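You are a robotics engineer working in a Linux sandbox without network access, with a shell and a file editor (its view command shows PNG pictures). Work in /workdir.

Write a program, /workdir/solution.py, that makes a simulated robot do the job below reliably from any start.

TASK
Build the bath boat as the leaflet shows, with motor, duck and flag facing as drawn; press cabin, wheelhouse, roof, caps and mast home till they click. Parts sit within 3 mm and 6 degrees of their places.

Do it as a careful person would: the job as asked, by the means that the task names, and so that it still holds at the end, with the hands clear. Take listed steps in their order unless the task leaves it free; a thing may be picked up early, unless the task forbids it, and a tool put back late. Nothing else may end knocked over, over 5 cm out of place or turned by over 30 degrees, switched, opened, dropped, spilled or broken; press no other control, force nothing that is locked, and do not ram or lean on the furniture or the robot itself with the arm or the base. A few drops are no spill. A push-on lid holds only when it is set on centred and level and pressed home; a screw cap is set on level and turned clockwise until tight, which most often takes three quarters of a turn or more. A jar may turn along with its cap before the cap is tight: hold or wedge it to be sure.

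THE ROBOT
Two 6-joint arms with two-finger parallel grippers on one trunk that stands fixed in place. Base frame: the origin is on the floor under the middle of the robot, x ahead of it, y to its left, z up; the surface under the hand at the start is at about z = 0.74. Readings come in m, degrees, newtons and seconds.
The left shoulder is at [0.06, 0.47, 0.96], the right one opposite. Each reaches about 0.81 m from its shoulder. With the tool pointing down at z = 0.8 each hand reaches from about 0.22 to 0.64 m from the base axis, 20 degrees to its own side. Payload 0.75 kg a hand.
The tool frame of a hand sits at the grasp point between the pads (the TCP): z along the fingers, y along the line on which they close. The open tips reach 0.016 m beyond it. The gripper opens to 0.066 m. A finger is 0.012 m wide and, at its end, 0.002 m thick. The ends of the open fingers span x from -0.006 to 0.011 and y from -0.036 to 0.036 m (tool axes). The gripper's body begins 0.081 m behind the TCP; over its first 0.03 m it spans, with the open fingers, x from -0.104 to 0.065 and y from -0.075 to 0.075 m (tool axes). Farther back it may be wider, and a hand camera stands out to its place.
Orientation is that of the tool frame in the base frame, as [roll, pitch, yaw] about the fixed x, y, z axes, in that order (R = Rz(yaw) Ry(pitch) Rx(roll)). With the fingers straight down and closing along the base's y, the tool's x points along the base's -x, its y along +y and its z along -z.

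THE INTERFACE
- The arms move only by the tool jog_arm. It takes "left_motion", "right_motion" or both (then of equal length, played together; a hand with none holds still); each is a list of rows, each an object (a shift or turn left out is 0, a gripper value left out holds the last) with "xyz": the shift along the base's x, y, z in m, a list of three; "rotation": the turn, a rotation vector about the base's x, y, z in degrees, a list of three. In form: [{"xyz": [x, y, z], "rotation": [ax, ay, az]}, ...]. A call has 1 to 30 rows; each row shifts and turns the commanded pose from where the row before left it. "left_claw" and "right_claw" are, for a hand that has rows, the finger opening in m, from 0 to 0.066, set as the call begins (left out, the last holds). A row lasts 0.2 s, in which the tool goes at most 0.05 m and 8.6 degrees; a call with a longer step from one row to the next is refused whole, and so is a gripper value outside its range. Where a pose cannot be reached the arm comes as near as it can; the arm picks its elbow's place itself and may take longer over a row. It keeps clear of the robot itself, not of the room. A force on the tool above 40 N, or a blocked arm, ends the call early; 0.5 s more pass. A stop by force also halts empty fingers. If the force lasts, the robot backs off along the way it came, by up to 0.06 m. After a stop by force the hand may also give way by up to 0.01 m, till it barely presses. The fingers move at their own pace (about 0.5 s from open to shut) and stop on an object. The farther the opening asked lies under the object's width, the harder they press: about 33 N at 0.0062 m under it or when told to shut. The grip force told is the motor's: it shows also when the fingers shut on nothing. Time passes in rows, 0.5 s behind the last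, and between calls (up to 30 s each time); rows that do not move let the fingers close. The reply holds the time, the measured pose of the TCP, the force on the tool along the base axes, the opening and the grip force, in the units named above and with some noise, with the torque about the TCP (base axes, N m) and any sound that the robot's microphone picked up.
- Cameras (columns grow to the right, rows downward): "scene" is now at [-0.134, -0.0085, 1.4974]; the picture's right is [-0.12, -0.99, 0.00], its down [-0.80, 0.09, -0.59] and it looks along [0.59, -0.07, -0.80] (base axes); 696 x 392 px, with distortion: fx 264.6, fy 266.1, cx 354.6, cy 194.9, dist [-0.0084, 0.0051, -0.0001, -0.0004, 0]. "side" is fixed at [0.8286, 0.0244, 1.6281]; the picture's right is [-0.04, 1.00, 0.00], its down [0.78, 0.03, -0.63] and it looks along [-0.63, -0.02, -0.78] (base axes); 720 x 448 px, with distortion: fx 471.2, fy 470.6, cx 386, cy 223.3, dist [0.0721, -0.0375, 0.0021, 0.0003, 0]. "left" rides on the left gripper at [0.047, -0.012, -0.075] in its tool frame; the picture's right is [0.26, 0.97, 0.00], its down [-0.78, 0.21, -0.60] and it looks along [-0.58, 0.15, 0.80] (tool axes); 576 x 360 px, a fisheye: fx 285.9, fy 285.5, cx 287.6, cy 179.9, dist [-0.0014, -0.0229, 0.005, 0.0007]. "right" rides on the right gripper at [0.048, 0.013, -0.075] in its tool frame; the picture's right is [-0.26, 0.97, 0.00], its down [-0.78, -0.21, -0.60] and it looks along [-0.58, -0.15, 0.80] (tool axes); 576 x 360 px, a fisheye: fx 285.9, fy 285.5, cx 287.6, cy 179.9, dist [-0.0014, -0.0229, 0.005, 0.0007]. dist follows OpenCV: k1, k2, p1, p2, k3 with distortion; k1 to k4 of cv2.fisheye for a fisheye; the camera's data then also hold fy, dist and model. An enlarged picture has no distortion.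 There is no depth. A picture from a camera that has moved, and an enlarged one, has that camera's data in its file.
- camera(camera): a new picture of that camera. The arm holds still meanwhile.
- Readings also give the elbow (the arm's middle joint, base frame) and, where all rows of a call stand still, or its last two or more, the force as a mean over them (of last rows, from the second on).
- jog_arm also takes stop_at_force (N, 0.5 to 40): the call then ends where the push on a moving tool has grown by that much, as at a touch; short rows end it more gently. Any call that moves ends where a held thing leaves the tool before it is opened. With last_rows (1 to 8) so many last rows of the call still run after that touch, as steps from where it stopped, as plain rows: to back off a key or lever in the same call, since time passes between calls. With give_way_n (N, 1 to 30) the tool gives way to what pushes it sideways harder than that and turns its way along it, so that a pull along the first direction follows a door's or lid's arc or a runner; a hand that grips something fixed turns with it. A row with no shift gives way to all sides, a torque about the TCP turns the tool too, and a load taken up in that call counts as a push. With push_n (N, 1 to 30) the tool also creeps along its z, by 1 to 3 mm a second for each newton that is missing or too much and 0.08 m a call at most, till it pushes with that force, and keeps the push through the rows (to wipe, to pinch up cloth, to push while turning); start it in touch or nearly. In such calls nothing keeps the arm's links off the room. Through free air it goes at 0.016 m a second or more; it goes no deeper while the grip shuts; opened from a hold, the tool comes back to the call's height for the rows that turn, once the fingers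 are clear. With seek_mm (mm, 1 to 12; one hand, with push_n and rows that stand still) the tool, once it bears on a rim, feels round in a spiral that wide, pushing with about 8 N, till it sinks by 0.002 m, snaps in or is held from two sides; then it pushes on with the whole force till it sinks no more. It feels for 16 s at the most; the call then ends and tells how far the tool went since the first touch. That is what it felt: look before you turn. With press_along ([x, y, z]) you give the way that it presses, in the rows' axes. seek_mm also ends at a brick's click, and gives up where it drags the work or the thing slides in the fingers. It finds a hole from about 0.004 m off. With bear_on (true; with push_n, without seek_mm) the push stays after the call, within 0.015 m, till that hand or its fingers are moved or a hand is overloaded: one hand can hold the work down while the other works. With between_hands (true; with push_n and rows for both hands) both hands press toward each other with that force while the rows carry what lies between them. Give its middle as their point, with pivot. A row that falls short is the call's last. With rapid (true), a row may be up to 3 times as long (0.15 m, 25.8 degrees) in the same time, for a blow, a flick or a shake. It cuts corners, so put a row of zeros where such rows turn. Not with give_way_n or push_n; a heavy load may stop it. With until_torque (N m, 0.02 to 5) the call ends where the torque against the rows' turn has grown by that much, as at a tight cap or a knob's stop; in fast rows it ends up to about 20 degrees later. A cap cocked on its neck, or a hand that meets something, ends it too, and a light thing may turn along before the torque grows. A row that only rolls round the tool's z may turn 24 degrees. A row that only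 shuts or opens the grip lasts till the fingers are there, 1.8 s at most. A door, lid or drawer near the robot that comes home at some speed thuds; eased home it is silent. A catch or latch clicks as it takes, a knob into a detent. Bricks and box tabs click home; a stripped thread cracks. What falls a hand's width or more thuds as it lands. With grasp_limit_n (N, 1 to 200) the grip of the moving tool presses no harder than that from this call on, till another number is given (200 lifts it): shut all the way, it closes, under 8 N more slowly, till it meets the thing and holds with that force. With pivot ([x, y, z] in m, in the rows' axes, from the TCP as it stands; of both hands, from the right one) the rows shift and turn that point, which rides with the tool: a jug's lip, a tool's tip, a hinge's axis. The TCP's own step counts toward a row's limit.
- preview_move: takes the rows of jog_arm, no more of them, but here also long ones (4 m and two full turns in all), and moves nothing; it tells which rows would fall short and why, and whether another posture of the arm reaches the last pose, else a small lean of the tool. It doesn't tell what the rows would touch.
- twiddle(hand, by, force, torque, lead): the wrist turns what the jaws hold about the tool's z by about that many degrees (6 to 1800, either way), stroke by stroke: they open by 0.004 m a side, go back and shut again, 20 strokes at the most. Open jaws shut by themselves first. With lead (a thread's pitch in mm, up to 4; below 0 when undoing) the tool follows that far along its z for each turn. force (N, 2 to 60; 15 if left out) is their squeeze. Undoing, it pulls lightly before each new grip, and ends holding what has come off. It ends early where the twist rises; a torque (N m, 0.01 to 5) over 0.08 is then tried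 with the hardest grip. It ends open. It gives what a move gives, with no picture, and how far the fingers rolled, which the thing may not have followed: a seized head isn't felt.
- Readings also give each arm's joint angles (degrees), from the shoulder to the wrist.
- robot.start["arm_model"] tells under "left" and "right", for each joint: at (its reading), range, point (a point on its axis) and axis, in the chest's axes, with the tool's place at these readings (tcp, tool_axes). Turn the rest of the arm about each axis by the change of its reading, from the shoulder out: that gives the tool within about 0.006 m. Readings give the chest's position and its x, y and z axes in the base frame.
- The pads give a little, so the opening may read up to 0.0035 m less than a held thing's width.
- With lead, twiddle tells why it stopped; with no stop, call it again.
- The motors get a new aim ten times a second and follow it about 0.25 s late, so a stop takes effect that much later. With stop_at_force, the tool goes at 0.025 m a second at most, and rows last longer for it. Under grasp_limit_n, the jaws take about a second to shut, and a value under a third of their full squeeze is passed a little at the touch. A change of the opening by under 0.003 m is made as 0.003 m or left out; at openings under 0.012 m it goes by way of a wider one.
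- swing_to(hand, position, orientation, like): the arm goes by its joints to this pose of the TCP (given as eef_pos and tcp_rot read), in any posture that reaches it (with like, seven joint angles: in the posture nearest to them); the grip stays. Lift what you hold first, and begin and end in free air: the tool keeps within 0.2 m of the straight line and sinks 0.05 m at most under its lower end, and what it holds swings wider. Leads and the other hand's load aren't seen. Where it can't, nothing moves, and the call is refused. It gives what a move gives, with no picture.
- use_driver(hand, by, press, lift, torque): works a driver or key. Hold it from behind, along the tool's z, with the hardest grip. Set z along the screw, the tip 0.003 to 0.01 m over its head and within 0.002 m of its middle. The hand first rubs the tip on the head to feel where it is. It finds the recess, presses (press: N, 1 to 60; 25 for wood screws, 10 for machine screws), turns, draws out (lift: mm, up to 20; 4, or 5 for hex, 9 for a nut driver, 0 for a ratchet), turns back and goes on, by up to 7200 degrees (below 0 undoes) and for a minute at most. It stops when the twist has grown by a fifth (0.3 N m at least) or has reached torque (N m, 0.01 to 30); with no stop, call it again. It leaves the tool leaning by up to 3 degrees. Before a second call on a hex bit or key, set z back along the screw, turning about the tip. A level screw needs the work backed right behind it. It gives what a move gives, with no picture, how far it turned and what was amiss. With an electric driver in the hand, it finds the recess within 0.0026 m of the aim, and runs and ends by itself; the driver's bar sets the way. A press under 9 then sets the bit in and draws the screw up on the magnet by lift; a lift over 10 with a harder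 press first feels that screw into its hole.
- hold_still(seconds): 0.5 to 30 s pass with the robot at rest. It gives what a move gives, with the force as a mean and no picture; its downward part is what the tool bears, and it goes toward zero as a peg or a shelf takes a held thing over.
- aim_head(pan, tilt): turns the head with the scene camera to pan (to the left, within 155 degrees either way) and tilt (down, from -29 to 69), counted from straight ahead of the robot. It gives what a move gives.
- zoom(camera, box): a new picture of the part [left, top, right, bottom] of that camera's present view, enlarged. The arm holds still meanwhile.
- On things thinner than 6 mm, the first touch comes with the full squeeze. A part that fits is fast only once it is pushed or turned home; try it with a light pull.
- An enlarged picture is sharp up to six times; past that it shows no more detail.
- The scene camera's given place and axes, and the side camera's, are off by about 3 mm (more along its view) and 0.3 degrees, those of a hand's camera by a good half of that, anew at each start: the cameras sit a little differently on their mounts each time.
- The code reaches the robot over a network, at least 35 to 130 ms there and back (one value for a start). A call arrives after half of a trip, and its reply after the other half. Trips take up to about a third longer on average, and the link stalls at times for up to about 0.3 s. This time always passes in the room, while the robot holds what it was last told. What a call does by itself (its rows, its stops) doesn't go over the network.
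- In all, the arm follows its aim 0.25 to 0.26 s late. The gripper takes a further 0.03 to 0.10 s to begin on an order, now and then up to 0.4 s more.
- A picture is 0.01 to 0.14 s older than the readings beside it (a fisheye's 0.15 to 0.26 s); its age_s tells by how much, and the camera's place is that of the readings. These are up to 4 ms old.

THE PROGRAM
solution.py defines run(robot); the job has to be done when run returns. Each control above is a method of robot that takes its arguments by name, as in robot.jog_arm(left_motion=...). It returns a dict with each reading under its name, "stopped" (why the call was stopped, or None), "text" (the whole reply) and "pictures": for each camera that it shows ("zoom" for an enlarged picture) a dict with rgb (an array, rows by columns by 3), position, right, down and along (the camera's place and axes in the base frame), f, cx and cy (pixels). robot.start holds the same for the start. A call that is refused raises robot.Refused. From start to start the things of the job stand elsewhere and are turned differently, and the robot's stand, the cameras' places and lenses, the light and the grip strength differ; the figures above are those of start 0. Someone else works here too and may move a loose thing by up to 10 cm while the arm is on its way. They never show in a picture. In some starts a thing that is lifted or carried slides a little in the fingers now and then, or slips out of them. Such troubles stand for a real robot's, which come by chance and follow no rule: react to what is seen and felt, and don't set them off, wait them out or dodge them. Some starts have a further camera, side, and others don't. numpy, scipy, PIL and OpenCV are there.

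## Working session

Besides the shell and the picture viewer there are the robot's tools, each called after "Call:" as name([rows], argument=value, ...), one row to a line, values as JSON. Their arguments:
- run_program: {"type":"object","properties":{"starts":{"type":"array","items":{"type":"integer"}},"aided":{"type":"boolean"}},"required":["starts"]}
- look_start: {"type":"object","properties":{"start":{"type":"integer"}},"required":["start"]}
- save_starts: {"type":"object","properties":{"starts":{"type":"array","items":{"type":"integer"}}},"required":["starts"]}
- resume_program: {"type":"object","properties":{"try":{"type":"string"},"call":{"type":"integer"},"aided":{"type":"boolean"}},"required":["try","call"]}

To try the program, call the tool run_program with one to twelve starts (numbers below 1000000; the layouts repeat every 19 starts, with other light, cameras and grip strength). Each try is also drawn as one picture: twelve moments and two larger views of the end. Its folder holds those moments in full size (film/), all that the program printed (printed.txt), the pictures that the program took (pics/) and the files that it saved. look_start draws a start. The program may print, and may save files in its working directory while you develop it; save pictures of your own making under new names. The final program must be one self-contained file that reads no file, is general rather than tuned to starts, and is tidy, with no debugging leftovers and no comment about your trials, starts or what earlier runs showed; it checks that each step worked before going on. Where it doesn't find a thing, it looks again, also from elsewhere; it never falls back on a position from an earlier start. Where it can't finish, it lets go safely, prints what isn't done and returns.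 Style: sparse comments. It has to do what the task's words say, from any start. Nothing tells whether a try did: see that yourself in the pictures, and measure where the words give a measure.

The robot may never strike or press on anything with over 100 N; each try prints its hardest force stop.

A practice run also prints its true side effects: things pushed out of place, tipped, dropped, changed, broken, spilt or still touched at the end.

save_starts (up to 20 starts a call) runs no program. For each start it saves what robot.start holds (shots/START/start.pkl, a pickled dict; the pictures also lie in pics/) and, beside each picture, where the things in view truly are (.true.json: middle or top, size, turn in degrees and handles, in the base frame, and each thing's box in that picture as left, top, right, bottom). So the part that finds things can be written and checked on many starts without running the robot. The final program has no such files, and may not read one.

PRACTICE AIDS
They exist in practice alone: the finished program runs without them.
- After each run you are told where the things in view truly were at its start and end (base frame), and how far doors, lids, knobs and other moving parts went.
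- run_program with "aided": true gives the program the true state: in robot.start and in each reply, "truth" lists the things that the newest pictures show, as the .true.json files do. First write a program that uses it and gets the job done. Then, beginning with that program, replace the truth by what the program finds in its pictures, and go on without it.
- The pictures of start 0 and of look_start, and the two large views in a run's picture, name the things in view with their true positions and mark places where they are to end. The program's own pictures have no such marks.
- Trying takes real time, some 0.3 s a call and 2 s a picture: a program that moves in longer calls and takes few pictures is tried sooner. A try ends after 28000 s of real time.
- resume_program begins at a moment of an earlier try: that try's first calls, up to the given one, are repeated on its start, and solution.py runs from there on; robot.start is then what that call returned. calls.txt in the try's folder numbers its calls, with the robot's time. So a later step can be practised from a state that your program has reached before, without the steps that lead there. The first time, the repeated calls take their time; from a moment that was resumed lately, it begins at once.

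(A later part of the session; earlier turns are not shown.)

```bash
cd /workdir; cat src/o_eyes.py
```

```text
# ---------------------------------------------------------------- keeping track of the things

SEARCH_ORDER = (HULL, DECK, WHEEL, CABIN, ROOF, MOTOR, CAP, CAP, RING, DUCK, MAST, WHEELHOUSE, FUNNEL, FUNNEL, BALLAST)


def model_doubt(sight, size):
    """How far a fit may be off for the shapes being a little wrong: most along the line of sight."""
    along, shape = np.outer(unit(sight), unit(sight)), 0.12 * MM / size
    shift = (0.1 * MM + 0.001 * norm(sight)) ** 2 * np.eye(3) + (norm(sight) * (0.002 + shape)) ** 2 * along
    return block_diag(shift, (0.1 * DEG + shape) ** 2 * np.eye(3))


def in_line(view, body, others):
    """Those of the others that may hide part of a body."""
    eye = view.T[:3, 3]
    sight, size = middle(*body) - eye, body[0].radius
    hiding = []
    for shape, T in others:
        other = middle(shape, T) - eye
        cones = sum(math.asin(min(1, r / norm(v))) for r, v in ((size, sight), (shape.radius, other)))
        if shape in FINGERS.values() or (angle(sight, other) < cones and norm(other) - shape.radius < norm(sight) + size):
            hiding.append((shape, T))
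    return hiding


def visible_share(view, bodies, hiding):
    uv, z = view.project(apply(bodies[0][1], surface(bodies[0][0], 6)))
    inside = float((view.holds(uv) & (z > 0.02)).mean())
    if inside < 0.03:
        return 0.0
    alone, amid = (len(Drawing(view, bodies + others, len(bodies), 40).inside(9999)[0]) for others in ([], hiding))
    return inside * amid / max(alone, 1)


def support(body, views, standing):
    """How well a body suits all the pictures that would show it; each comes with the fingers that are in it."""
    merits = []
    for view, fingers in views:
        others = in_line(view, body, standing + fingers)
        if (not fingers or norm(middle(*body) - view.T[:3, 3]) < 0.4) and visible_share(view, [body], others) > 0.6:
            guess = best_shift(view.reduced(1.5), [body], others, 12)[1][0][1]
            fit = Fit(view, [body], doubts(6, 3, 5, 8), others, 6, guess)
            merits.append(fit.edges + PAINT_WEIGHT * min(fit.paint, 0.5) - 0.4)
            view.cache.clear()
    return (sum(merits) - 0.12) / (len(merits) + 1)


def convincing(fit):
    return fit.length >= 30 and fit.edges > 0.3 and (fit.score > 0.36 or fit.edges > 0.35)


def refuted(fit):
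    return fit.length >= 30 and fit.edges < (0.24 if fit.paint < -0.8 else 0.15)


class Bench:
    """The two arms and the things on the table, as far as the cameras have shown them."""

    def __init__(self, robot):
        self.robot, self.belief = robot, Belief()
        self.arms = [Arm(robot, self.belief, name) for name in ("left", "right")]
        self.things = [Thing(self.belief, kind) for kind in SEARCH_ORDER]
        self.hull, self.furniture, self.boards = self.things[0], [(STAND, np.eye(4))], []
        self.caution, self.given_up, self.uneasy = 20, [], False

    @property
    def fixtures(self):
        return self.furniture + [board.body for board in self.boards]

    def bodies(self, *without):
        held = [arm.held for arm in self.arms]
        return self.fixtures + [t.body for t in self.things if t.placed and t not in without and t not in held]

    def relief(self, *without):
        return Relief(self.bodies(*without))

    def group(self, thing):
        """A thing and all that is built firmly onto it; the deck has play on its posts."""
        firm = [t for t in self.things if t.parent is thing and t.built and t.kind is not DECK]
        return [thing] + [member for t in firm for member in self.group(t)]

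    def inside(self, P):
        return self.between_boards.find_simplex(P[..., :2]) >= 0

    def park(self, arm):
        if not arm.parked:
            goal = pose([0.25, 0.46 * arm.side, 1.08], DOWN)
            arm.fly(goal, self.relief() if self.boards else Relief([(STAND, np.eye(4)), (UNSEEN, np.eye(4))]), self.caution)
            arm.parked = True

    def fly(self, arm, goal, descent=0.0):
        self.park(self.arms[arm is self.arms[0]])
        arm.fly(goal, self.relief(), self.caution, descent)

    def overview(self, pan=0):
        """A sharp picture of the table from the head, with the arms out of the way."""
        for arm in self.arms:
            self.park(arm)
        self.robot.aim_head(pan=pan, tilt=52)
        whole = View(self.robot.camera(camera="scene")["pictures"]["scene"])
        uv = whole.project(np.array(list(itertools.product((0.18, 0.72), (-0.62, 0.62), (0.74, 0.8)))))[0]
        tile = whole.size // 6
        low, high = np.maximum(uv.min(0), 0), np.minimum(uv.max(0), whole.size) - tile
        xs, ys = (np.linspace(a, b, math.ceil((b - a) / (n - 3)) + 1).astype(int) for a, b, n in zip(low, high, tile))
        boxes = [[int(v) for v in (x, y, x + tile[0], y + tile[1])] for y in ys for x in xs]
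        return View(stitched([self.robot.zoom(camera="scene", box=box)["pictures"]["zoom"] for box in boxes]))

    def survey(self):
        for pan in (0, 12, -12):
            view = self.overview(pan)
            self.search(view, self.hull, region(0.17, 0.56, -0.62, 0.62))
            fits = [find(view, kind, self.bodies(), region(0.17, 0.5, *sorted((0.1 * side, 0.55 * side))), 3)
                    for kind, side in zip(BOARDS, (1, -1))]
            if all(found and found[0].edges > 0.2 for found in fits):
                break
        else:
            raise Trouble("the parts boards are not in sight")
        for kind, (fit, *_) in zip(BOARDS, fits):
            self.boards.append(Thing(self.belief, kind))
            self.boards[-1].reset(pose([*fit.T[:2, 3], TABLE], rz(heading(fit.T))), doubts(4, 0.1, 0.02, 1))
        self.centre = np.mean([board.T[:3, 3] for board in self.boards], 0)
        self.between_boards = Delaunay(np.vstack([apply(board.T, board.shape.convex)[:, :2] for board in self.boards]))
        for kind, offset in ((LEAFLET, (0.3, 0, 0)), (TRAY, (0.29, 0.4, 0)), (TRAY, (0.29, -0.4, 0))):
            T = fit_near(view, kind, self.centre + offset, self.bodies()).T
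            self.furniture.append((kind.shape, pose([*T[:2, 3], TABLE], rz(heading(T)))))
        for thing in self.things:
            if not thing.known:
                self.search(view, thing, self.near_boards(0.0))
        self.tour(view, 0.03)

    def near_boards(self, more):
        x, y, _ = self.centre
        return region(max(0.17, x - 0.14 - more), x + 0.21 + more, y - 0.53 - more, y + 0.53 + more)

    def sought(self, thing):
        """What to look for, which is a thing with all that it carries, and the other things that stand about."""
        kind, load = thing.kind, [t for t in self.things if t.rides_on(thing)]
        if load:
            kind = Kind(kind.name, merged([(t.shape, inv(thing.T) @ t.T) for t in [thing, *load]]), kind.paint, kind.grips)
        return kind, [t.body for t in self.things if t.known and t is not thing and t not in load]

    def search(self, view, thing, allowed):
        kind, standing = self.sought(thing)
        fingers = [finger.body for arm in self.arms for finger in arm.fingers]
        for fit in find(view, kind, self.fixtures + standing + fingers, allowed, wrong=thing.wrong)[:1]:
            if fit.score > 0.4 and fit.edges > 0.25:
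                self.put_at(thing, fit.T)

    def weigh(self, views, thing, allowed):
        """Puts a thing where several pictures agree best that it is."""
        kind, standing = self.sought(thing)
        poses = []
        for view, fingers in views:
            poses += [fit.T for fit in find(view, kind, self.fixtures + standing + fingers, allowed)[:3] if fit.edges > 0.25]
            view.cache.clear()
        if thing.known:
            poses = [thing.T] + [T for T in poses if norm(middle(thing.shape, T) - thing.middle) > 0.015]
        supports = [support((kind.shape, T), views, standing + self.furniture[:1])
                    - 0.08 * mistakes(kind.shape, T, thing.wrong) for T in poses]
        if poses and max(supports) > (max(supports[0] + 0.03, -0.02) if thing.known else -0.08):
            self.put_at(thing, poses[np.argmax(supports)])

    def put_at(self, thing, T):
        if thing is self.hull:
            thing.reset(pose([*T[:2, 3], TABLE], rz(heading(T))), doubts(5, 3, 0.5, 3))
        else:
            thing.reset(T, doubts(5, 4, 6, 6))
        thing.known = thing.placed = True
        thing.rested = thing.sure = False
        thing.facing = 0.0
        self.rest(thing)

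    def lose(self, thing):
        if not thing.sure:
            thing.wrong.append(thing.middle)
        thing.hand_over(None)
        thing.known = False

    def rest(self, thing):
        """Takes in that a loose thing touches the ground and does not sink into it."""
        if thing.parent:
            return
        margin = 0.001
        if self.boards:
            H = min(self.boards, key=lambda board: norm(board.middle - thing.middle)).relative_to(thing)[:2]
            margin += math.sqrt(np.diag(H @ self.belief.P @ H.T).max())
        if not thing.rested:
            self.settle(thing, margin)
        points = apply(thing.T, thing.shape.convex)
        sunk = (ground(points, self.fixtures, -2 * margin) - points[:, 2]).max()
        if sunk > 0.0012:
            thing.loosen(doubts(0.3, 0.5, 1, 0) * (sunk / MM) ** 2)
            self.belief.observe(thing.relative_to(None)[2:3], np.array([sunk]), [0.3 * MM])
            thing.loosen(doubts(0, max(0.0, sunk / MM - 3), 0, 0))

    def settle(self, thing, margin):
        """A thing lies flat where it can; else its lowest point is on the ground. Boards' edges are known within margin."""
        T, H, P = thing.T, thing.relative_to(None), self.belief.P
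        points = apply(T, thing.shape.convex)
        heights = np.array([ground(points, self.fixtures, grown) for grown in (-margin, margin)])
        flat = levelled(thing.kind, -T[2, :3])
        upright = abs(flat[2]) > 0.5
        axes = np.array([unit(np.cross(T[:3, 2], EZ))] if thing.kind.rolls and not upright else [EX, EY])
        turn = axes @ rotvec(align(T[:3, :3] @ flat, -EZ))
        wobble = math.sqrt(np.diag(axes @ H[3:] @ P @ H[3:].T @ axes.T).max())
        even = np.ptp(heights) == 0 or thing is self.hull
        lies_flat = norm(turn) < 15 * DEG if even else norm(turn) < 2.5 * DEG and wobble < 1.2 * DEG
        if lies_flat and (upright or thing.kind not in (DUCK, MAST)):
            height = TABLE if thing is self.hull else heights.max()
            rise = height + ((thing.shape.convex - thing.shape.middle) @ flat).max() - thing.middle[2]
            rows, residual = np.vstack([H[2], axes @ H[3:]]), np.r_[rise, turn]
            spread = np.array([0.25 * MM] + [0.1 * DEG + 0.1 * MM / thing.shape.radius] * len(axes))
        elif even or (wobble < 2 * DEG and norm(turn) > 4 * DEG):
            k = points[:, 2].argmin()
            if np.ptp(heights[:, k]) > 0 and points[k, 2] > TABLE + 0.004:
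                return
            rows = (lever(points[k] - thing.middle) @ H)[2:3]
            residual, spread = heights[:1, k] - points[k, 2], np.array([0.5 * MM + wobble * thing.shape.radius / 2])
        else:
            return
        if np.all(residual ** 2 < 12 * (np.diag(rows @ P @ rows.T) + 4 * spread ** 2)):
            self.belief.observe(rows, residual, spread)
            thing.rested = len(rows) > 1 or wobble < DEG

    def track(self, view, camera, group, hiding, beat=0.0):
        """Fits a rigid group to a hand's picture and, if that convinces, takes it into the belief."""
        rough = None
        while True:
            view.T, bodies = camera.T, [t.body for t in group]
            others = in_line(view, bodies[0], [t.body for t in hiding])
            centre = middle(*bodies[0])
            H = lever(centre) @ (group[0].jacobian() - camera.jacobian())
            doubt = H @ self.belief.P @ H.T + model_doubt(centre - view.T[:3, 3], bodies[0][0].radius)
            outline = Drawing(view, bodies + others, len(bodies), 60).outline(60)
            if len(outline.P) < 12:
                return rough
            J = sensitivity(view, *outline.locate(view), centre)
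            reach, guess = 6 if rough else 2.5 * math.sqrt(np.percentile(((J @ doubt) * J).sum(1), 80)), None
            if reach > 16:
                small = view.reduced(min(reach / 16, 8))
                guess = best_shift(small, bodies, others, 18)[1][0][1]
                reach = min(reach, 4 * view.f / small.f + 6)
            fit = Fit(view, bodies, doubt, others, max(reach, 6), guess)
            fit.taken = convincing(fit) and fit.edges > beat and fit.change @ fit.prior @ fit.change < 60
            if not fit.taken:
                return rough or fit
            final = rough or (guess is None and norm(fit.change[:3]) < 2 * MM and norm(fit.change[3:]) < 2 * DEG)
            self.belief.absorb(H, doubt, fit, final)
            if final:
                return fit
            rough = fit

    def hiding(self, arm, group):
        elsewhere = [other.held for other in self.arms if other is not arm]
        return arm.fingers + [t for t in self.things if t.known and t not in group + elsewhere]

    def look(self, arm, *focus):
        """Takes a picture with a hand's camera and follows up the things in it. Returns those that were recognised."""
        self.view = view = arm.photo()
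        eye, seen = view.T[:3, 3], []
        if not arm.held and arm.width > 0.06 and self.caution:
            self.track(view, arm.camera, arm.fingers, [])
        near = [t for t in self.things if t.known and norm(t.middle - eye) < 0.3 + t.shape.radius
                and (t in focus or not t.parent or (t.kind is DECK and t.built))]
        for thing in sorted(near, key=lambda t: (t.parent is not None, t in focus and t is not self.hull,
                                                 -t.shape.radius / norm(t.middle - eye))):
            if thing.known and self.follow_up(view, arm, thing, thing in focus):
                seen.append(thing)
                self.rest(thing)
        for board in self.boards if seen and self.caution else ():
            if norm(board.middle - eye) < 0.35:
                self.track(view, arm.camera, [board], self.hiding(arm, []))
        for thing in seen:
            self.rest(thing)
        return seen

    def follow_up(self, view, arm, thing, wanted):
        """Brings a thing's pose up to date; one that is plainly not there counts as lost."""
        view.T, group = arm.camera.T, self.group(thing)
        hiding = self.hiding(arm, group)
        share = visible_share(view, [t.body for t in group], in_line(view, thing.body, [t.body for t in hiding]))
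        fit = share > (0.04 if wanted or thing is self.hull else 0.5) and self.track(view, arm.camera, group, hiding)
        if not fit:
            return False
        plain = share > (0.25 if wanted or thing is self.hull else 0.75)
        plain |= thing is self.hull and fit.length >= 150 and fit.edges < 0.1
        if not fit.taken and (wanted or (plain and (refuted(fit) or convincing(fit)))):
            fit = self.find_again(view, arm, thing, fit) or fit
        thing.doubted = plain and not fit.taken and refuted(fit)
        if thing.doubted and not thing.built and thing is not arm.held:
            self.lose(thing)
        if fit.taken and share > 0.7 and not thing.built:
            if not thing.sure or (wanted and not (thing is arm.held and thing.kind is MAST)):
                self.check_twins(view, arm, thing, fit.others)
            if thing.kind is DUCK:
                self.check_facing(view, arm, thing, fit.others)
        return fit.taken

    def find_again(self, view, arm, thing, first):
        """Looks more widely round the place where a thing was expected."""
        group, held = self.group(thing), thing is arm.held
        hiding, beat = self.hiding(arm, group), 0.0 if convincing(first) else first.edges + 0.08
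        if thing is self.hull:
            strays = [] if held else [doubts(6, 0.3, 0.3, 3), doubts(20, 0.3, 0.3, 10)]
        elif held:
            strays = [np.diag(np.square([4 * MM, MM, 4 * MM, 4 * DEG, 14 * DEG, 4 * DEG]))]
        else:
            strays = [doubts(1.5, 0.5, 0.5, 3) if thing.built else doubts(4, 3, 5, 8)]
        for doubt in strays:
            before = self.belief.P.copy()
            thing.loosen(doubt)
            fit = self.track(view, arm.camera, group, hiding, beat)
            if fit and fit.taken:
                thing.rested = False
                return fit
            self.belief.P = before
        if thing is self.hull or thing.built:
            return None
        view.T, others = arm.camera.T, [t.body for t in hiding]
        if held:
            fit = fit_in_hand(view, thing.body, arm.tool.T, first.others)
            if convincing(fit) and fit.edges > first.edges + 0.12:
                return self.turn_to(view, arm, thing, fit.T)
        else:
            fit = fit_near(view, thing.kind, thing.middle, self.fixtures + others)
            if fit.edges > max(0.4, beat) and fit.score > 0.5 and apart(thing.shape, fit.T, others):
                self.put_at(thing, fit.T)
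                return self.track(view, arm.camera, group, hiding)
        return None

    def turn_to(self, view, arm, thing, T):
        thing.local, thing.rested = thing.local @ inv(thing.T) @ T, False
        thing.loosen(doubts(1.5, 1.5, 4, 8))
        return self.track(view, arm.camera, [thing], self.hiding(arm, [thing]))

    def check_twins(self, view, arm, thing, others):
        """Tries the poses that look nearly the same, lying flat where a thing seems to lean, and all after a missed grasp."""
        view.T, doubt, kind = arm.camera.T, doubts(1.5, 1.5, 4, 12), thing.kind
        fit = Fit(view, [thing.body], doubt, others, 6)
        same_way_up, down = kind is MAST and thing.parent, -thing.T[2, :3]
        rivals = [fit.T @ turn for turn in kind.twins if turn[2, 2] > 0 or not same_way_up]
        if not thing.parent and angle(levelled(kind, down), down) > 3 * DEG:
            flat = thing.T @ about(thing.shape.middle / MM, align(levelled(kind, down), down))
            rivals.append(grounded(view, thing.shape, flat, self.fixtures))
        if thing.missed and not thing.parent:
            rivals.append(fit_near(view, kind, thing.middle, self.fixtures + others).T)
        best = best_of(view, fit, rivals, doubt, 0.06 if thing.sure else 0.02)
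        if best is not fit and convincing(best) and (thing is not arm.held or best.edges > fit.edges):
            self.turn_to(view, arm, thing, best.T)
        thing.sure = thing.sure or norm(thing.middle - view.T[:3, 3]) < 0.2

    def check_facing(self, view, arm, duck, others):
        """The beak is small and often hidden, so what the pictures say of it is added up."""
        view.T = arm.camera.T
        duck.facing = 0.9 * duck.facing + beak_evidence(view, duck.T, others)
        best = duck.facing.argmax()
        if duck.facing[best] > duck.facing[[-1, 0, 1]].max() + 0.02:
            duck.facing = np.roll(duck.facing, -best)
            self.turn_to(view, arm, duck, duck.T @ DUCK_TURNS[best])

    def vantage(self, arm, target, away, turn=None):
        """A pose from which a hand's camera sees a spot from so far away, and what it costs."""
        yaws = np.arange(0, 360, 15) * DEG
        sight = apply(arm.mount, away * unit([0, -0.12, 1]))
        T = np.array([pose(target - rz(yaw) @ DOWN @ sight, rz(yaw) @ DOWN) for yaw in yaws])
        cost = posture_cost(arm.tool, T) + (0 if turn is None else 1 - np.cos(yaws - turn))
        cost[self.relief().clearance(placed(T, arm.points(WIDE)), 15 + self.caution)[0] < (15 + self.caution) * MM] = np.inf
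        return T[cost.argmin()], cost.min()

    def tour(self, overview, more):
        """Each hand looks over its side of the table, which tells how it truly sits and settles doubtful things."""
        spots = ((0.0, 0.0, 1.0), (0.1, 0.2, 2.6), (0.1, 0.42, 0.8), (-0.04, 0.4, -1.2), (-0.04, 0.2, 0.0))
        views, seen = [(overview, [])], []
        overview.cache.clear()
        for arm, (x, y, turn) in itertools.product(self.arms, spots):
            target = self.centre + [x, y * arm.side, 0] if y or not self.hull.known else self.hull.middle
            T, cost = self.vantage(arm, target, 0.27, -turn * arm.side)
            if np.isfinite(cost) and not arm.held:
                self.fly(arm, T)
                arm.grip(WIDE)
                seen += self.look(arm)
                self.view.T, self.view.cache = arm.camera.T, {}
                views.append((self.view, [finger.body for finger in arm.fingers]))
        for thing in self.things:
            if not (thing.known and (thing.parent or thing.sure or (seen.count(thing) > 1 and not thing.wrong))):
                self.weigh(views, thing, self.near_boards(more))

    def review(self, view):
        """Loose parts that the head's picture does not show at their places count as lost."""
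        standing = [t for t in self.things if t.known and not any(t is arm.held for arm in self.arms)]
        for thing in standing:
            if not thing.parent and thing is not self.hull:
                others = in_line(view, thing.body, [t.body for t in standing if t is not thing]) + self.furniture[:1]
                guess = best_shift(view.reduced(1.5), [thing.body], others, 12)[1][0][1]
                fit = Fit(view, [thing.body], doubts(8, 2, 3, 4), others, 6, guess)
                if fit.score < 0.36 and visible_share(view, [thing.body], others) > 0.6:
                    self.lose(thing)

    def locate(self, *wanted):
        """Looks for lost things from the head and, where one of the wanted stays in doubt, with the hands.

        A boat that is found just where it was lost shows that the hands are not where they are believed to be."""
        if self.uneasy or any(not t.known and (t in wanted or t not in self.given_up) for t in self.things):
            view, self.uneasy = self.overview(), False
            self.review(view)
            lost, berth = [t for t in self.things if not t.known], self.hull.middle
            for thing in lost:
                self.search(view, thing, self.near_boards(0.1))
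            misled = self.hull in lost and self.hull.known and norm(self.hull.middle - berth) < 0.012
            for arm in self.arms if misled else ():
                arm.tool.loosen(JOINT_DOUBT)
            if misled or any(t in lost and (t.wrong or not t.known) for t in wanted):
                self.tour(view, 0.1)
        self.given_up = [t for t in self.things if not t.known]
        for thing in wanted:
            if not thing.known:
                thing.wrong = []
                raise Trouble(f"the {thing.name} is not in sight")
```

```bash
cd /workdir; cat hooks.py | head -150; cat exp/flip.py; cat exp/limit.py; cat src/k_kin.py
```

```text
# ---- dev hooks
import pickle, time, traceback, os
from PIL import Image
np.set_printoptions(precision=2, suppress=True, linewidth=220)
LOG = open("log.txt", "w")
STATE = dict(n=0, calls=0, fits=[], reply=None)
def log(*a): print(f"[{STATE['calls']}]", *a, file=LOG, flush=True)
class Proxy:
    def __init__(s, robot): s._r = robot; s.start = robot.start; s.Refused = robot.Refused
    def __getattr__(s, name):
        f = getattr(s._r, name)
        def call(**k):
            STATE['calls'] += 1
            r = f(**k); STATE['reply'] = r
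            if name == 'jog_arm':
                known = ('stops so far', 'time_s', 'left_', 'right_', 'chest', 'head pan', 'left joints', 'right joints')
                extra = [l for l in r['text'].split('\n') if not l.startswith(known)]
                if extra or r['stopped']: log('   TEXT', r['stopped'], extra)
            return r
        return call
def wrap_method(cls, name, after=None, before=None):
    old = getattr(cls, name)
    def new(self, *a, **k):
        if before: before(self, *a, **k)
        r = old(self, *a, **k)
        if after: after(self, r, *a, **k)
        return r
    setattr(cls, name, new)
def mmdeg(d): return np.round(d[:3] / MM, 1).tolist(), np.round(d[3:] / DEG, 1).tolist()
def after_follow(s, r, path, pace=0.04, touching=False):
    e = gap(s.kin.forward(path[-1]), s.kin.forward(s.tool.q))
    log(f"  {s.name[0]} go p{np.round(s.tool.T[:3, 3], 4).tolist()} off", *mmdeg(e), 'F', np.round(s.force).astype(int).tolist(), f'w{s.width * 1000:.1f}',
        'T' * touching, 'q', np.round(s.tool.q / DEG).astype(int).tolist() if pace > .02 else ''.join('-0+'[int(round(t)) + 1] for t in s.taken))
wrap_method(Arm, 'follow', after_follow)
SENDS = []
def before_send(s, orders, **k): STATE['pre'] = (s.order, s.tool.q, s.sag, time.process_time())
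def after_send(s, r, orders, **k): SENDS.append(dict(arm=s.name, call=STATE['calls'], pre=STATE['pre'], orders=np.array(orders), q=s.tool.q, force=s.force, t=STATE['reply']['time_s'], held=s.held and s.held.name, opts=k, want=STATE.pop('want', None)))
wrap_method(Arm, 'send', after_send, before_send)
wrap_method(Arm, 'follow', None, lambda s, path, pace=0.04, touching=False: STATE.update(want=(path[-1], touching, pace)))
wrap_method(Arm, 'grip', lambda s, r, w: log(f"  {s.name[0]} grip {w * 1000:.1f} -> {s.width * 1000:.1f} F", np.round(s.force).astype(int).tolist(), STATE['reply'][s.name + '_finger_force']))
def after_track(s, fit, view, camera, group, hiding, beat=0):
    if fit is None: return
    name = getattr(group[0], 'name', 'fingers')
    STATE['fits'].append((name, fit, view.project(fit.outline.P)[0] if False else fit.outline.locate(fit.drawing.view)[1] * view.f / fit.drawing.view.f, group))
    log(f"    fit {name:12} {'ok ' if fit.taken else 'BAD'} e{fit.edges:.2f} p{fit.paint:.1f} n{fit.length} m{fit.change @ fit.prior @ fit.change:.0f}", *mmdeg(fit.change))
wrap_method(Bench, 'track', after_track)
def before_look(s, arm, *focus):
    STATE['fits'] = []; STATE['n'] += 1; log(f"  LOOK {STATE['n']} {arm.name[0]}", [t.name for t in focus])
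    STATE['t0'] = time.process_time()
TRUE = {'hull': 'toy boat hull', 'motor': 'clockwork motor', 'ballast': 'ballast weight', 'paddle wheel': 'paddle wheel', 'cabin': 'boat cabin', 'deck': 'upper deck', 'duck': 'duck captain', 'wheelhouse': 'wheelhouse', 'roof': 'wheelhouse roof', 'funnel': 'boat funnel', 'cap': 'funnel cap', 'life ring': 'toy life ring', 'mast': 'flag mast'}
def after_look(s, seen, arm, *focus):
    view = s.view; view.T = arm.camera.T
    im = np.ascontiguousarray(view.rgb).copy()
    im = cv2.resize(im, None, fx=1.5, fy=1.5, interpolation=cv2.INTER_CUBIC)
    taken = {id(g[0]): f.taken for _, f, _, g in STATE['fits']}
    items = [t for t in s.things if t.known and t is not s.arms[arm is s.arms[0]].held] + arm.fingers
    for t in items:
        if visible_share(view, [t.body], []) == 0: continue
        o = Drawing(view, [t.body] + in_line(view, t.body, [u.body for u in items if u is not t]), 1, 200).outline(120)
        col = {True: (0, 255, 0), False: (255, 0, 0), None: (0, 255, 255)}[taken.get(id(t))]
        for p in (view.project(o.P)[0] + .5) * 1.5 - .5:
            cv2.circle(im, (int(p[0] * 16), int(p[1] * 16)), 10, col, -1, cv2.LINE_AA, 4)
    cv2.putText(im, f"{STATE['n']} {arm.name} call {STATE['calls']}", (3, 16), 0, 0.6, (255, 255, 0), 2)
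    Image.fromarray(im).save(f"look{STATE['n']:03d}.jpg", quality=88)
    pickle.dump(dict(T=view.T, f=view.f, centre=view.centre, arm=arm.name, width=arm.width, tool=arm.tool.T, q=arm.tool.q, call=STATE['calls'],
                     jpg=cv2.imencode('.png', view.rgb)[1], truth=STATE['reply'].get('truth'), held=arm.held and s.things.index(arm.held),
                     things=[(t.name, t.T, t.known, t.built) for t in s.things]), open(f"look{STATE['n']:03d}.pkl", 'wb'))
    tr = STATE['reply'].get('truth') or []
    for t in set(focus) & set(seen):
        c = [u for u in tr if u['name'] == TRUE[t.name]]
        H = t.relative_to(arm.tool); sd = np.sqrt(np.diag(H @ s.belief.P @ H.T))
        u = min(c, key=lambda u: norm(u['centre'] - t.middle)) if c else None
        log(f"    = {t.name} at", np.round(t.middle, 4).tolist(), f"yaw {heading(t.T) / DEG:.1f} tilt {angle(t.T[:3, 2], EZ) / DEG:.1f} sd", *mmdeg(sd),
            *(['true', u['centre'], u['yaw'], u['tilt']] if u else []))
    if s.caution: log('    offsets', arm.tool.offsets / DEG, 'cam', *mmdeg(gap(arm.mount, arm.camera.local)), f"cpu {time.process_time() - STATE['t0']:.1f}")
wrap_method(Bench, 'look', after_look, before_look)
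wrap_method(Bench, 'search', lambda s, r, view, t, *a: log('  search', t.name, t.known, np.round(t.middle, 3).tolist(), f"tilt {angle(t.T[:3, 2], EZ) / DEG:.0f}"))
wrap_method(Bench, 'weigh', lambda s, r, view, t, *a: log('  weigh', t.name, t.known, np.round(t.middle, 3).tolist(), f"tilt {angle(t.T[:3, 2], EZ) / DEG:.0f}"), lambda s, view, t, *a: log('  before', t.name, t.known, np.round(t.middle, 3).tolist()))
wrap_method(Bench, 'find_again', lambda s, r, view, arm, t, first: log('    find_again', t.name, bool(r and r.taken)))
wrap_method(Bench, 'lose', None, lambda s, t: log('LOSE', t.name))
wrap_method(Bench, 'turn_to', None, lambda s, v, a, t, T: log('    turn_to', t.name, *mmdeg(gap(t.T, T))))
def after_overview(s, view, *a): Image.fromarray(view.rgb).save(f"over{STATE['calls']:04d}.jpg", quality=85)
wrap_method(Bench, 'overview', after_overview)
_trouble = Trouble.__init__
def trouble_init(s, *a): log('TROUBLE', *a); _trouble(s, *a)
Trouble.__init__ = trouble_init
def after_plan(s, m, part, seat):
    if not m: return log('NOPLAN', part.name)
    log(f"PLAN {part.name} {m.arm.name} final {m.final} cost {m.cost:.1f} lean {angle((part.T @ m.grasp)[:3, 2], -EZ) / DEG:.0f}->{angle((m.goal @ m.grasp)[:3, 2], -EZ) / DEG:.0f} w{m.width * 1000:.0f} goal", np.round(m.goal[:3, 3], 3).tolist(), 'hold' * bool(s.hold), f't {STATE["reply"]["time_s"] if "time_s" in STATE["reply"] else 0}')
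if 'Builder' in globals():
    wrap_method(Builder, 'next_move', after_plan)
    wrap_method(Builder, 'pick', None, lambda s, p, m: log('PICK', p.name))
    wrap_method(Builder, 'insert', lambda s, r, p, *a: log('PUT done, snapped', p.snapped), lambda s, p, m, seat: log('PUT', p.name))
    wrap_method(Builder, 'set_down', None, lambda s, p, m: log('SETDOWN', p.name))
    wrap_method(Builder, 'tow', lambda s, r, rel: log('TOW done', r), lambda s, rel: log('TOW', np.round(s.hull.middle, 3).tolist()))
    wrap_method(Builder, 'berth', lambda s, r: log('BERTH done', np.round(s.hull.middle, 3).tolist()), lambda s: log('BERTH'))
    wrap_method(Builder, 'let_go', None, lambda s: log('LETGO'))
    wrap_method(Builder, 'dragged', None, lambda s, pl: log('  DRAG', np.round(pl.offset / MM, 1).tolist()))
    wrap_method(Builder, 'sits', lambda s, r, p, seat, play=0: log('SITS', p.name, r, *mmdeg(s.misfit(p, seat))))
    wrap_method(Builder, 'install', lambda s, r, seat: STATE.setdefault('done', []).append(seat.kind.name))
    wrap_method(Placing, '__init__', lambda s, r, *a: STATE.update(placing=s))
    wrap_method(Builder, 'release', None, lambda s, pl: (log(f'  RELEASE at {pl.height * 1000:.1f}'), STATE.update(placing=None)))
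    def hh(s): return f"h {STATE['placing'].height * 1000:.1f}" if STATE.get('placing') and s.held else ''
    def lateral(s): return mmdeg(np.r_[STATE['placing'].offset, s.miss(*STATE['placing'].aim(0), s.tool.q)[0][3:]])
    def after_steer(s, r, goal, point=np.zeros(3), *a, **k):
        if r: log('      miss', *mmdeg(s.miss(goal, point, s.tool.q)[0]), hh(s))
    wrap_method(Arm, 'steer', after_steer)
    wrap_method(Arm, 'press', lambda s, r, f: log(f'  press {f}', np.round(s.force, 1).tolist(), hh(s), lateral(s), f'w{s.width * 1000:.1f}', 'CLICK' * s.clicked))
    wrap_method(Arm, 'shake', lambda s, r, p, f: log(f'  shake {f}', np.round(s.force).tolist(), hh(s), lateral(s), 'CLICK' * s.clicked))
    wrap_method(Builder, 'engage', lambda s, r, pl: log('  ENGAGED aside', pl.aside / MM), lambda s, pl: log(f'  ENGAGE entry {pl.entry * 1000:.1f}'))
    # checkpoints
    import io
    def singletons():
        d = {}
        for n, v in globals().items():
            if isinstance(v, (Kind, Shape, type)) : d[n] = v
            if isinstance(v, Kind): d[n + '.shape'] = v.shape
        for i, v in enumerate(BOARDS): d[f'B{i}'] = v; d[f'B{i}.shape'] = v.shape
        return d
    def save_state(s, name):
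        ids = {id(v): n for n, v in singletons().items()}; ids[id(s.robot)] = 'robot'
        class P(pickle.Pickler):
            def persistent_id(self, o): return ids.get(id(o))
        view, s.view = getattr(s, 'view', None), None
        with open(name, 'wb') as f: P(f).dump((s, STATE['calls'], STATE['n'], STATE.get('step')))
        s.view = view
    def load_state(name, robot):
        d = singletons(); d['robot'] = robot
        class U(pickle.Unpickler):
            def persistent_load(self, n): return d[n]
        s, STATE['calls'], STATE['n'], STATE['step'] = U(open(name, 'rb')).load()
        return s
    def before_install(s, seat):
        STATE['step'] = STEPS.index(seat); log(f"STEP {STATE['step']} {seat.kind.name} call {STATE['calls']}")
        try: save_state(s, f"ck{STATE['step']:02d}.pkl")
        except Exception as e: log('no checkpoint', repr(e))
    wrap_method(Builder, 'install', None, before_install)
    def after_held(s, r, arm, part, mate=None):
        if arm.held and STATE.get('placing'): log('    in hand', *mmdeg(gap(inv(s.hold.grasp), arm.held.local)), 'offset', np.round(STATE['placing'].offset / MM, 1).tolist(), f"tilt {STATE['placing'].tilt / DEG:.1f}")
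    wrap_method(Builder, 'inspect', after_held)
for extra in globals().get('MORE_HOOKS', []): extra()
_run = run
def run(robot):
    t0 = time.time()
    try: _run(Proxy(robot))
    except Exception: log(traceback.format_exc()); print(traceback.format_exc()[-700:])
    pickle.dump(SENDS, open('sends.pkl', 'wb'))
    print(f"done {len(STATE.get('done', []))} calls {STATE['calls']} looks {STATE['n']} real {time.time() - t0:.0f}s cpu {time.process_time():.0f}s")
def run(robot):
    b = load_state('/workdir/runs/043_start109/ck13.pkl', robot)
    STATE['reply'] = robot.start; mast = b.the(MAST)
    flip = about([0, 0, 45], rx(math.pi))
    T = min((mast.T @ flip @ S for S in spins(*range(0, 360, 10))), key=lambda T: apply(T, [-0.028, 0, 0.08])[2])
    mast.local = T; mast.rested = False
    try:
        b.install(STEPS[-1])
    except Trouble as t:
        print('not done', t)
    b.finish()
STEPS_ALL=STEPS; LIMIT=4
def build(self):
    self.survey(); self.tour(); self.caution = 0; self.berth()
    for seat in STEPS[:LIMIT]: self.install(seat)
Builder.build=build


# ---------------------------------------------------------------- the arms' geometry

class Kinematics:
    """Closed-form model of one arm: waist, shoulder, elbow and a three-axis wrist."""

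    def __init__(self, model, chest):
        used = [0, 1, 3, 4, 5, 6]
        points = np.array(model["point"])[used]
        self.shoulder = points[1] + np.round(chest, 3)
        side = float(np.sign(model["axis"][0][2]))
        self.signs = np.array([side, 1, 1, side, 1, side])
        limits = np.radians(np.array(model["range"])[used]) * self.signs[:, None]
        self.low, self.high = limits.min(1), limits.max(1)
        upper = points[2] - points[1]
        self.upper = norm(upper)
        out = rz(side * model["at"][0] * DEG) @ EX
        self.crook = math.atan2(upper @ out, upper[2]) - model["at"][1] * DEG
        self.fore = norm(points[4] - points[2])
        self.hand = norm(np.array(model["tcp"]) - points[4])

    def chain(self, q):
        R0 = rz(q[0])
        R2 = R0 @ ry(q[1] + q[2])
        R3 = R2 @ rz(q[3])
        R = R3 @ ry(q[4]) @ rz(q[5])
        elbow = self.shoulder + self.upper * (R0 @ ry(q[1] + self.crook))[:, 2]
        wrist = elbow + self.fore * R2[:, 2]
        axes = np.array([EZ, R0[:, 1], R0[:, 1], R2[:, 2], R3[:, 1], R[:, 2]])
        points = np.array([self.shoulder, self.shoulder, elbow, wrist, wrist, wrist])
        return pose(wrist + self.hand * R[:, 2], R), axes, points

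    def forward(self, q):
        return self.chain(q)[0]

    def jacobian(self, q):
        T, axes, points = self.chain(q)
        return np.vstack([np.cross(axes, T[:3, 3] - points).T, axes.T])

    def solve(self, T):
        """Joint angles for any number of tool poses; out of reach, the elbow is straight."""
        x, y, z = np.moveaxis(T[..., :3, 3] - self.hand * T[..., :3, 2] - self.shoulder, -1, 0)
        c = np.clip((x * x + y * y + z * z - self.upper ** 2 - self.fore ** 2) / (2 * self.upper * self.fore), -1, 1)
        waist, bend = np.arctan2(y, x), np.arccos(c)
        lean = np.arctan2(np.hypot(x, y), z) - np.arctan2(self.fore * np.sin(bend), self.upper + self.fore * c)
        cw, sw, cp, sp = np.cos(waist), np.sin(waist), np.cos(lean + bend), np.sin(lean + bend)
        forearm = np.stack([cw * cp, sw * cp, -sp, -sw, cw, 0 * c, cw * sp, sw * sp, cp], -1)
        W = forearm.reshape(*c.shape, 3, 3) @ T[..., :3, :3]
        return np.stack([waist, lean - self.crook, bend + self.crook, np.arctan2(W[..., 1, 2], W[..., 0, 2]),
                         np.arccos(W[..., 2, 2].clip(-1, 1)), np.arctan2(W[..., 2, 1], -W[..., 2, 0])], -1)

    def nearest(self, T, near):
        return near + wrap(self.solve(T) - near)
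```

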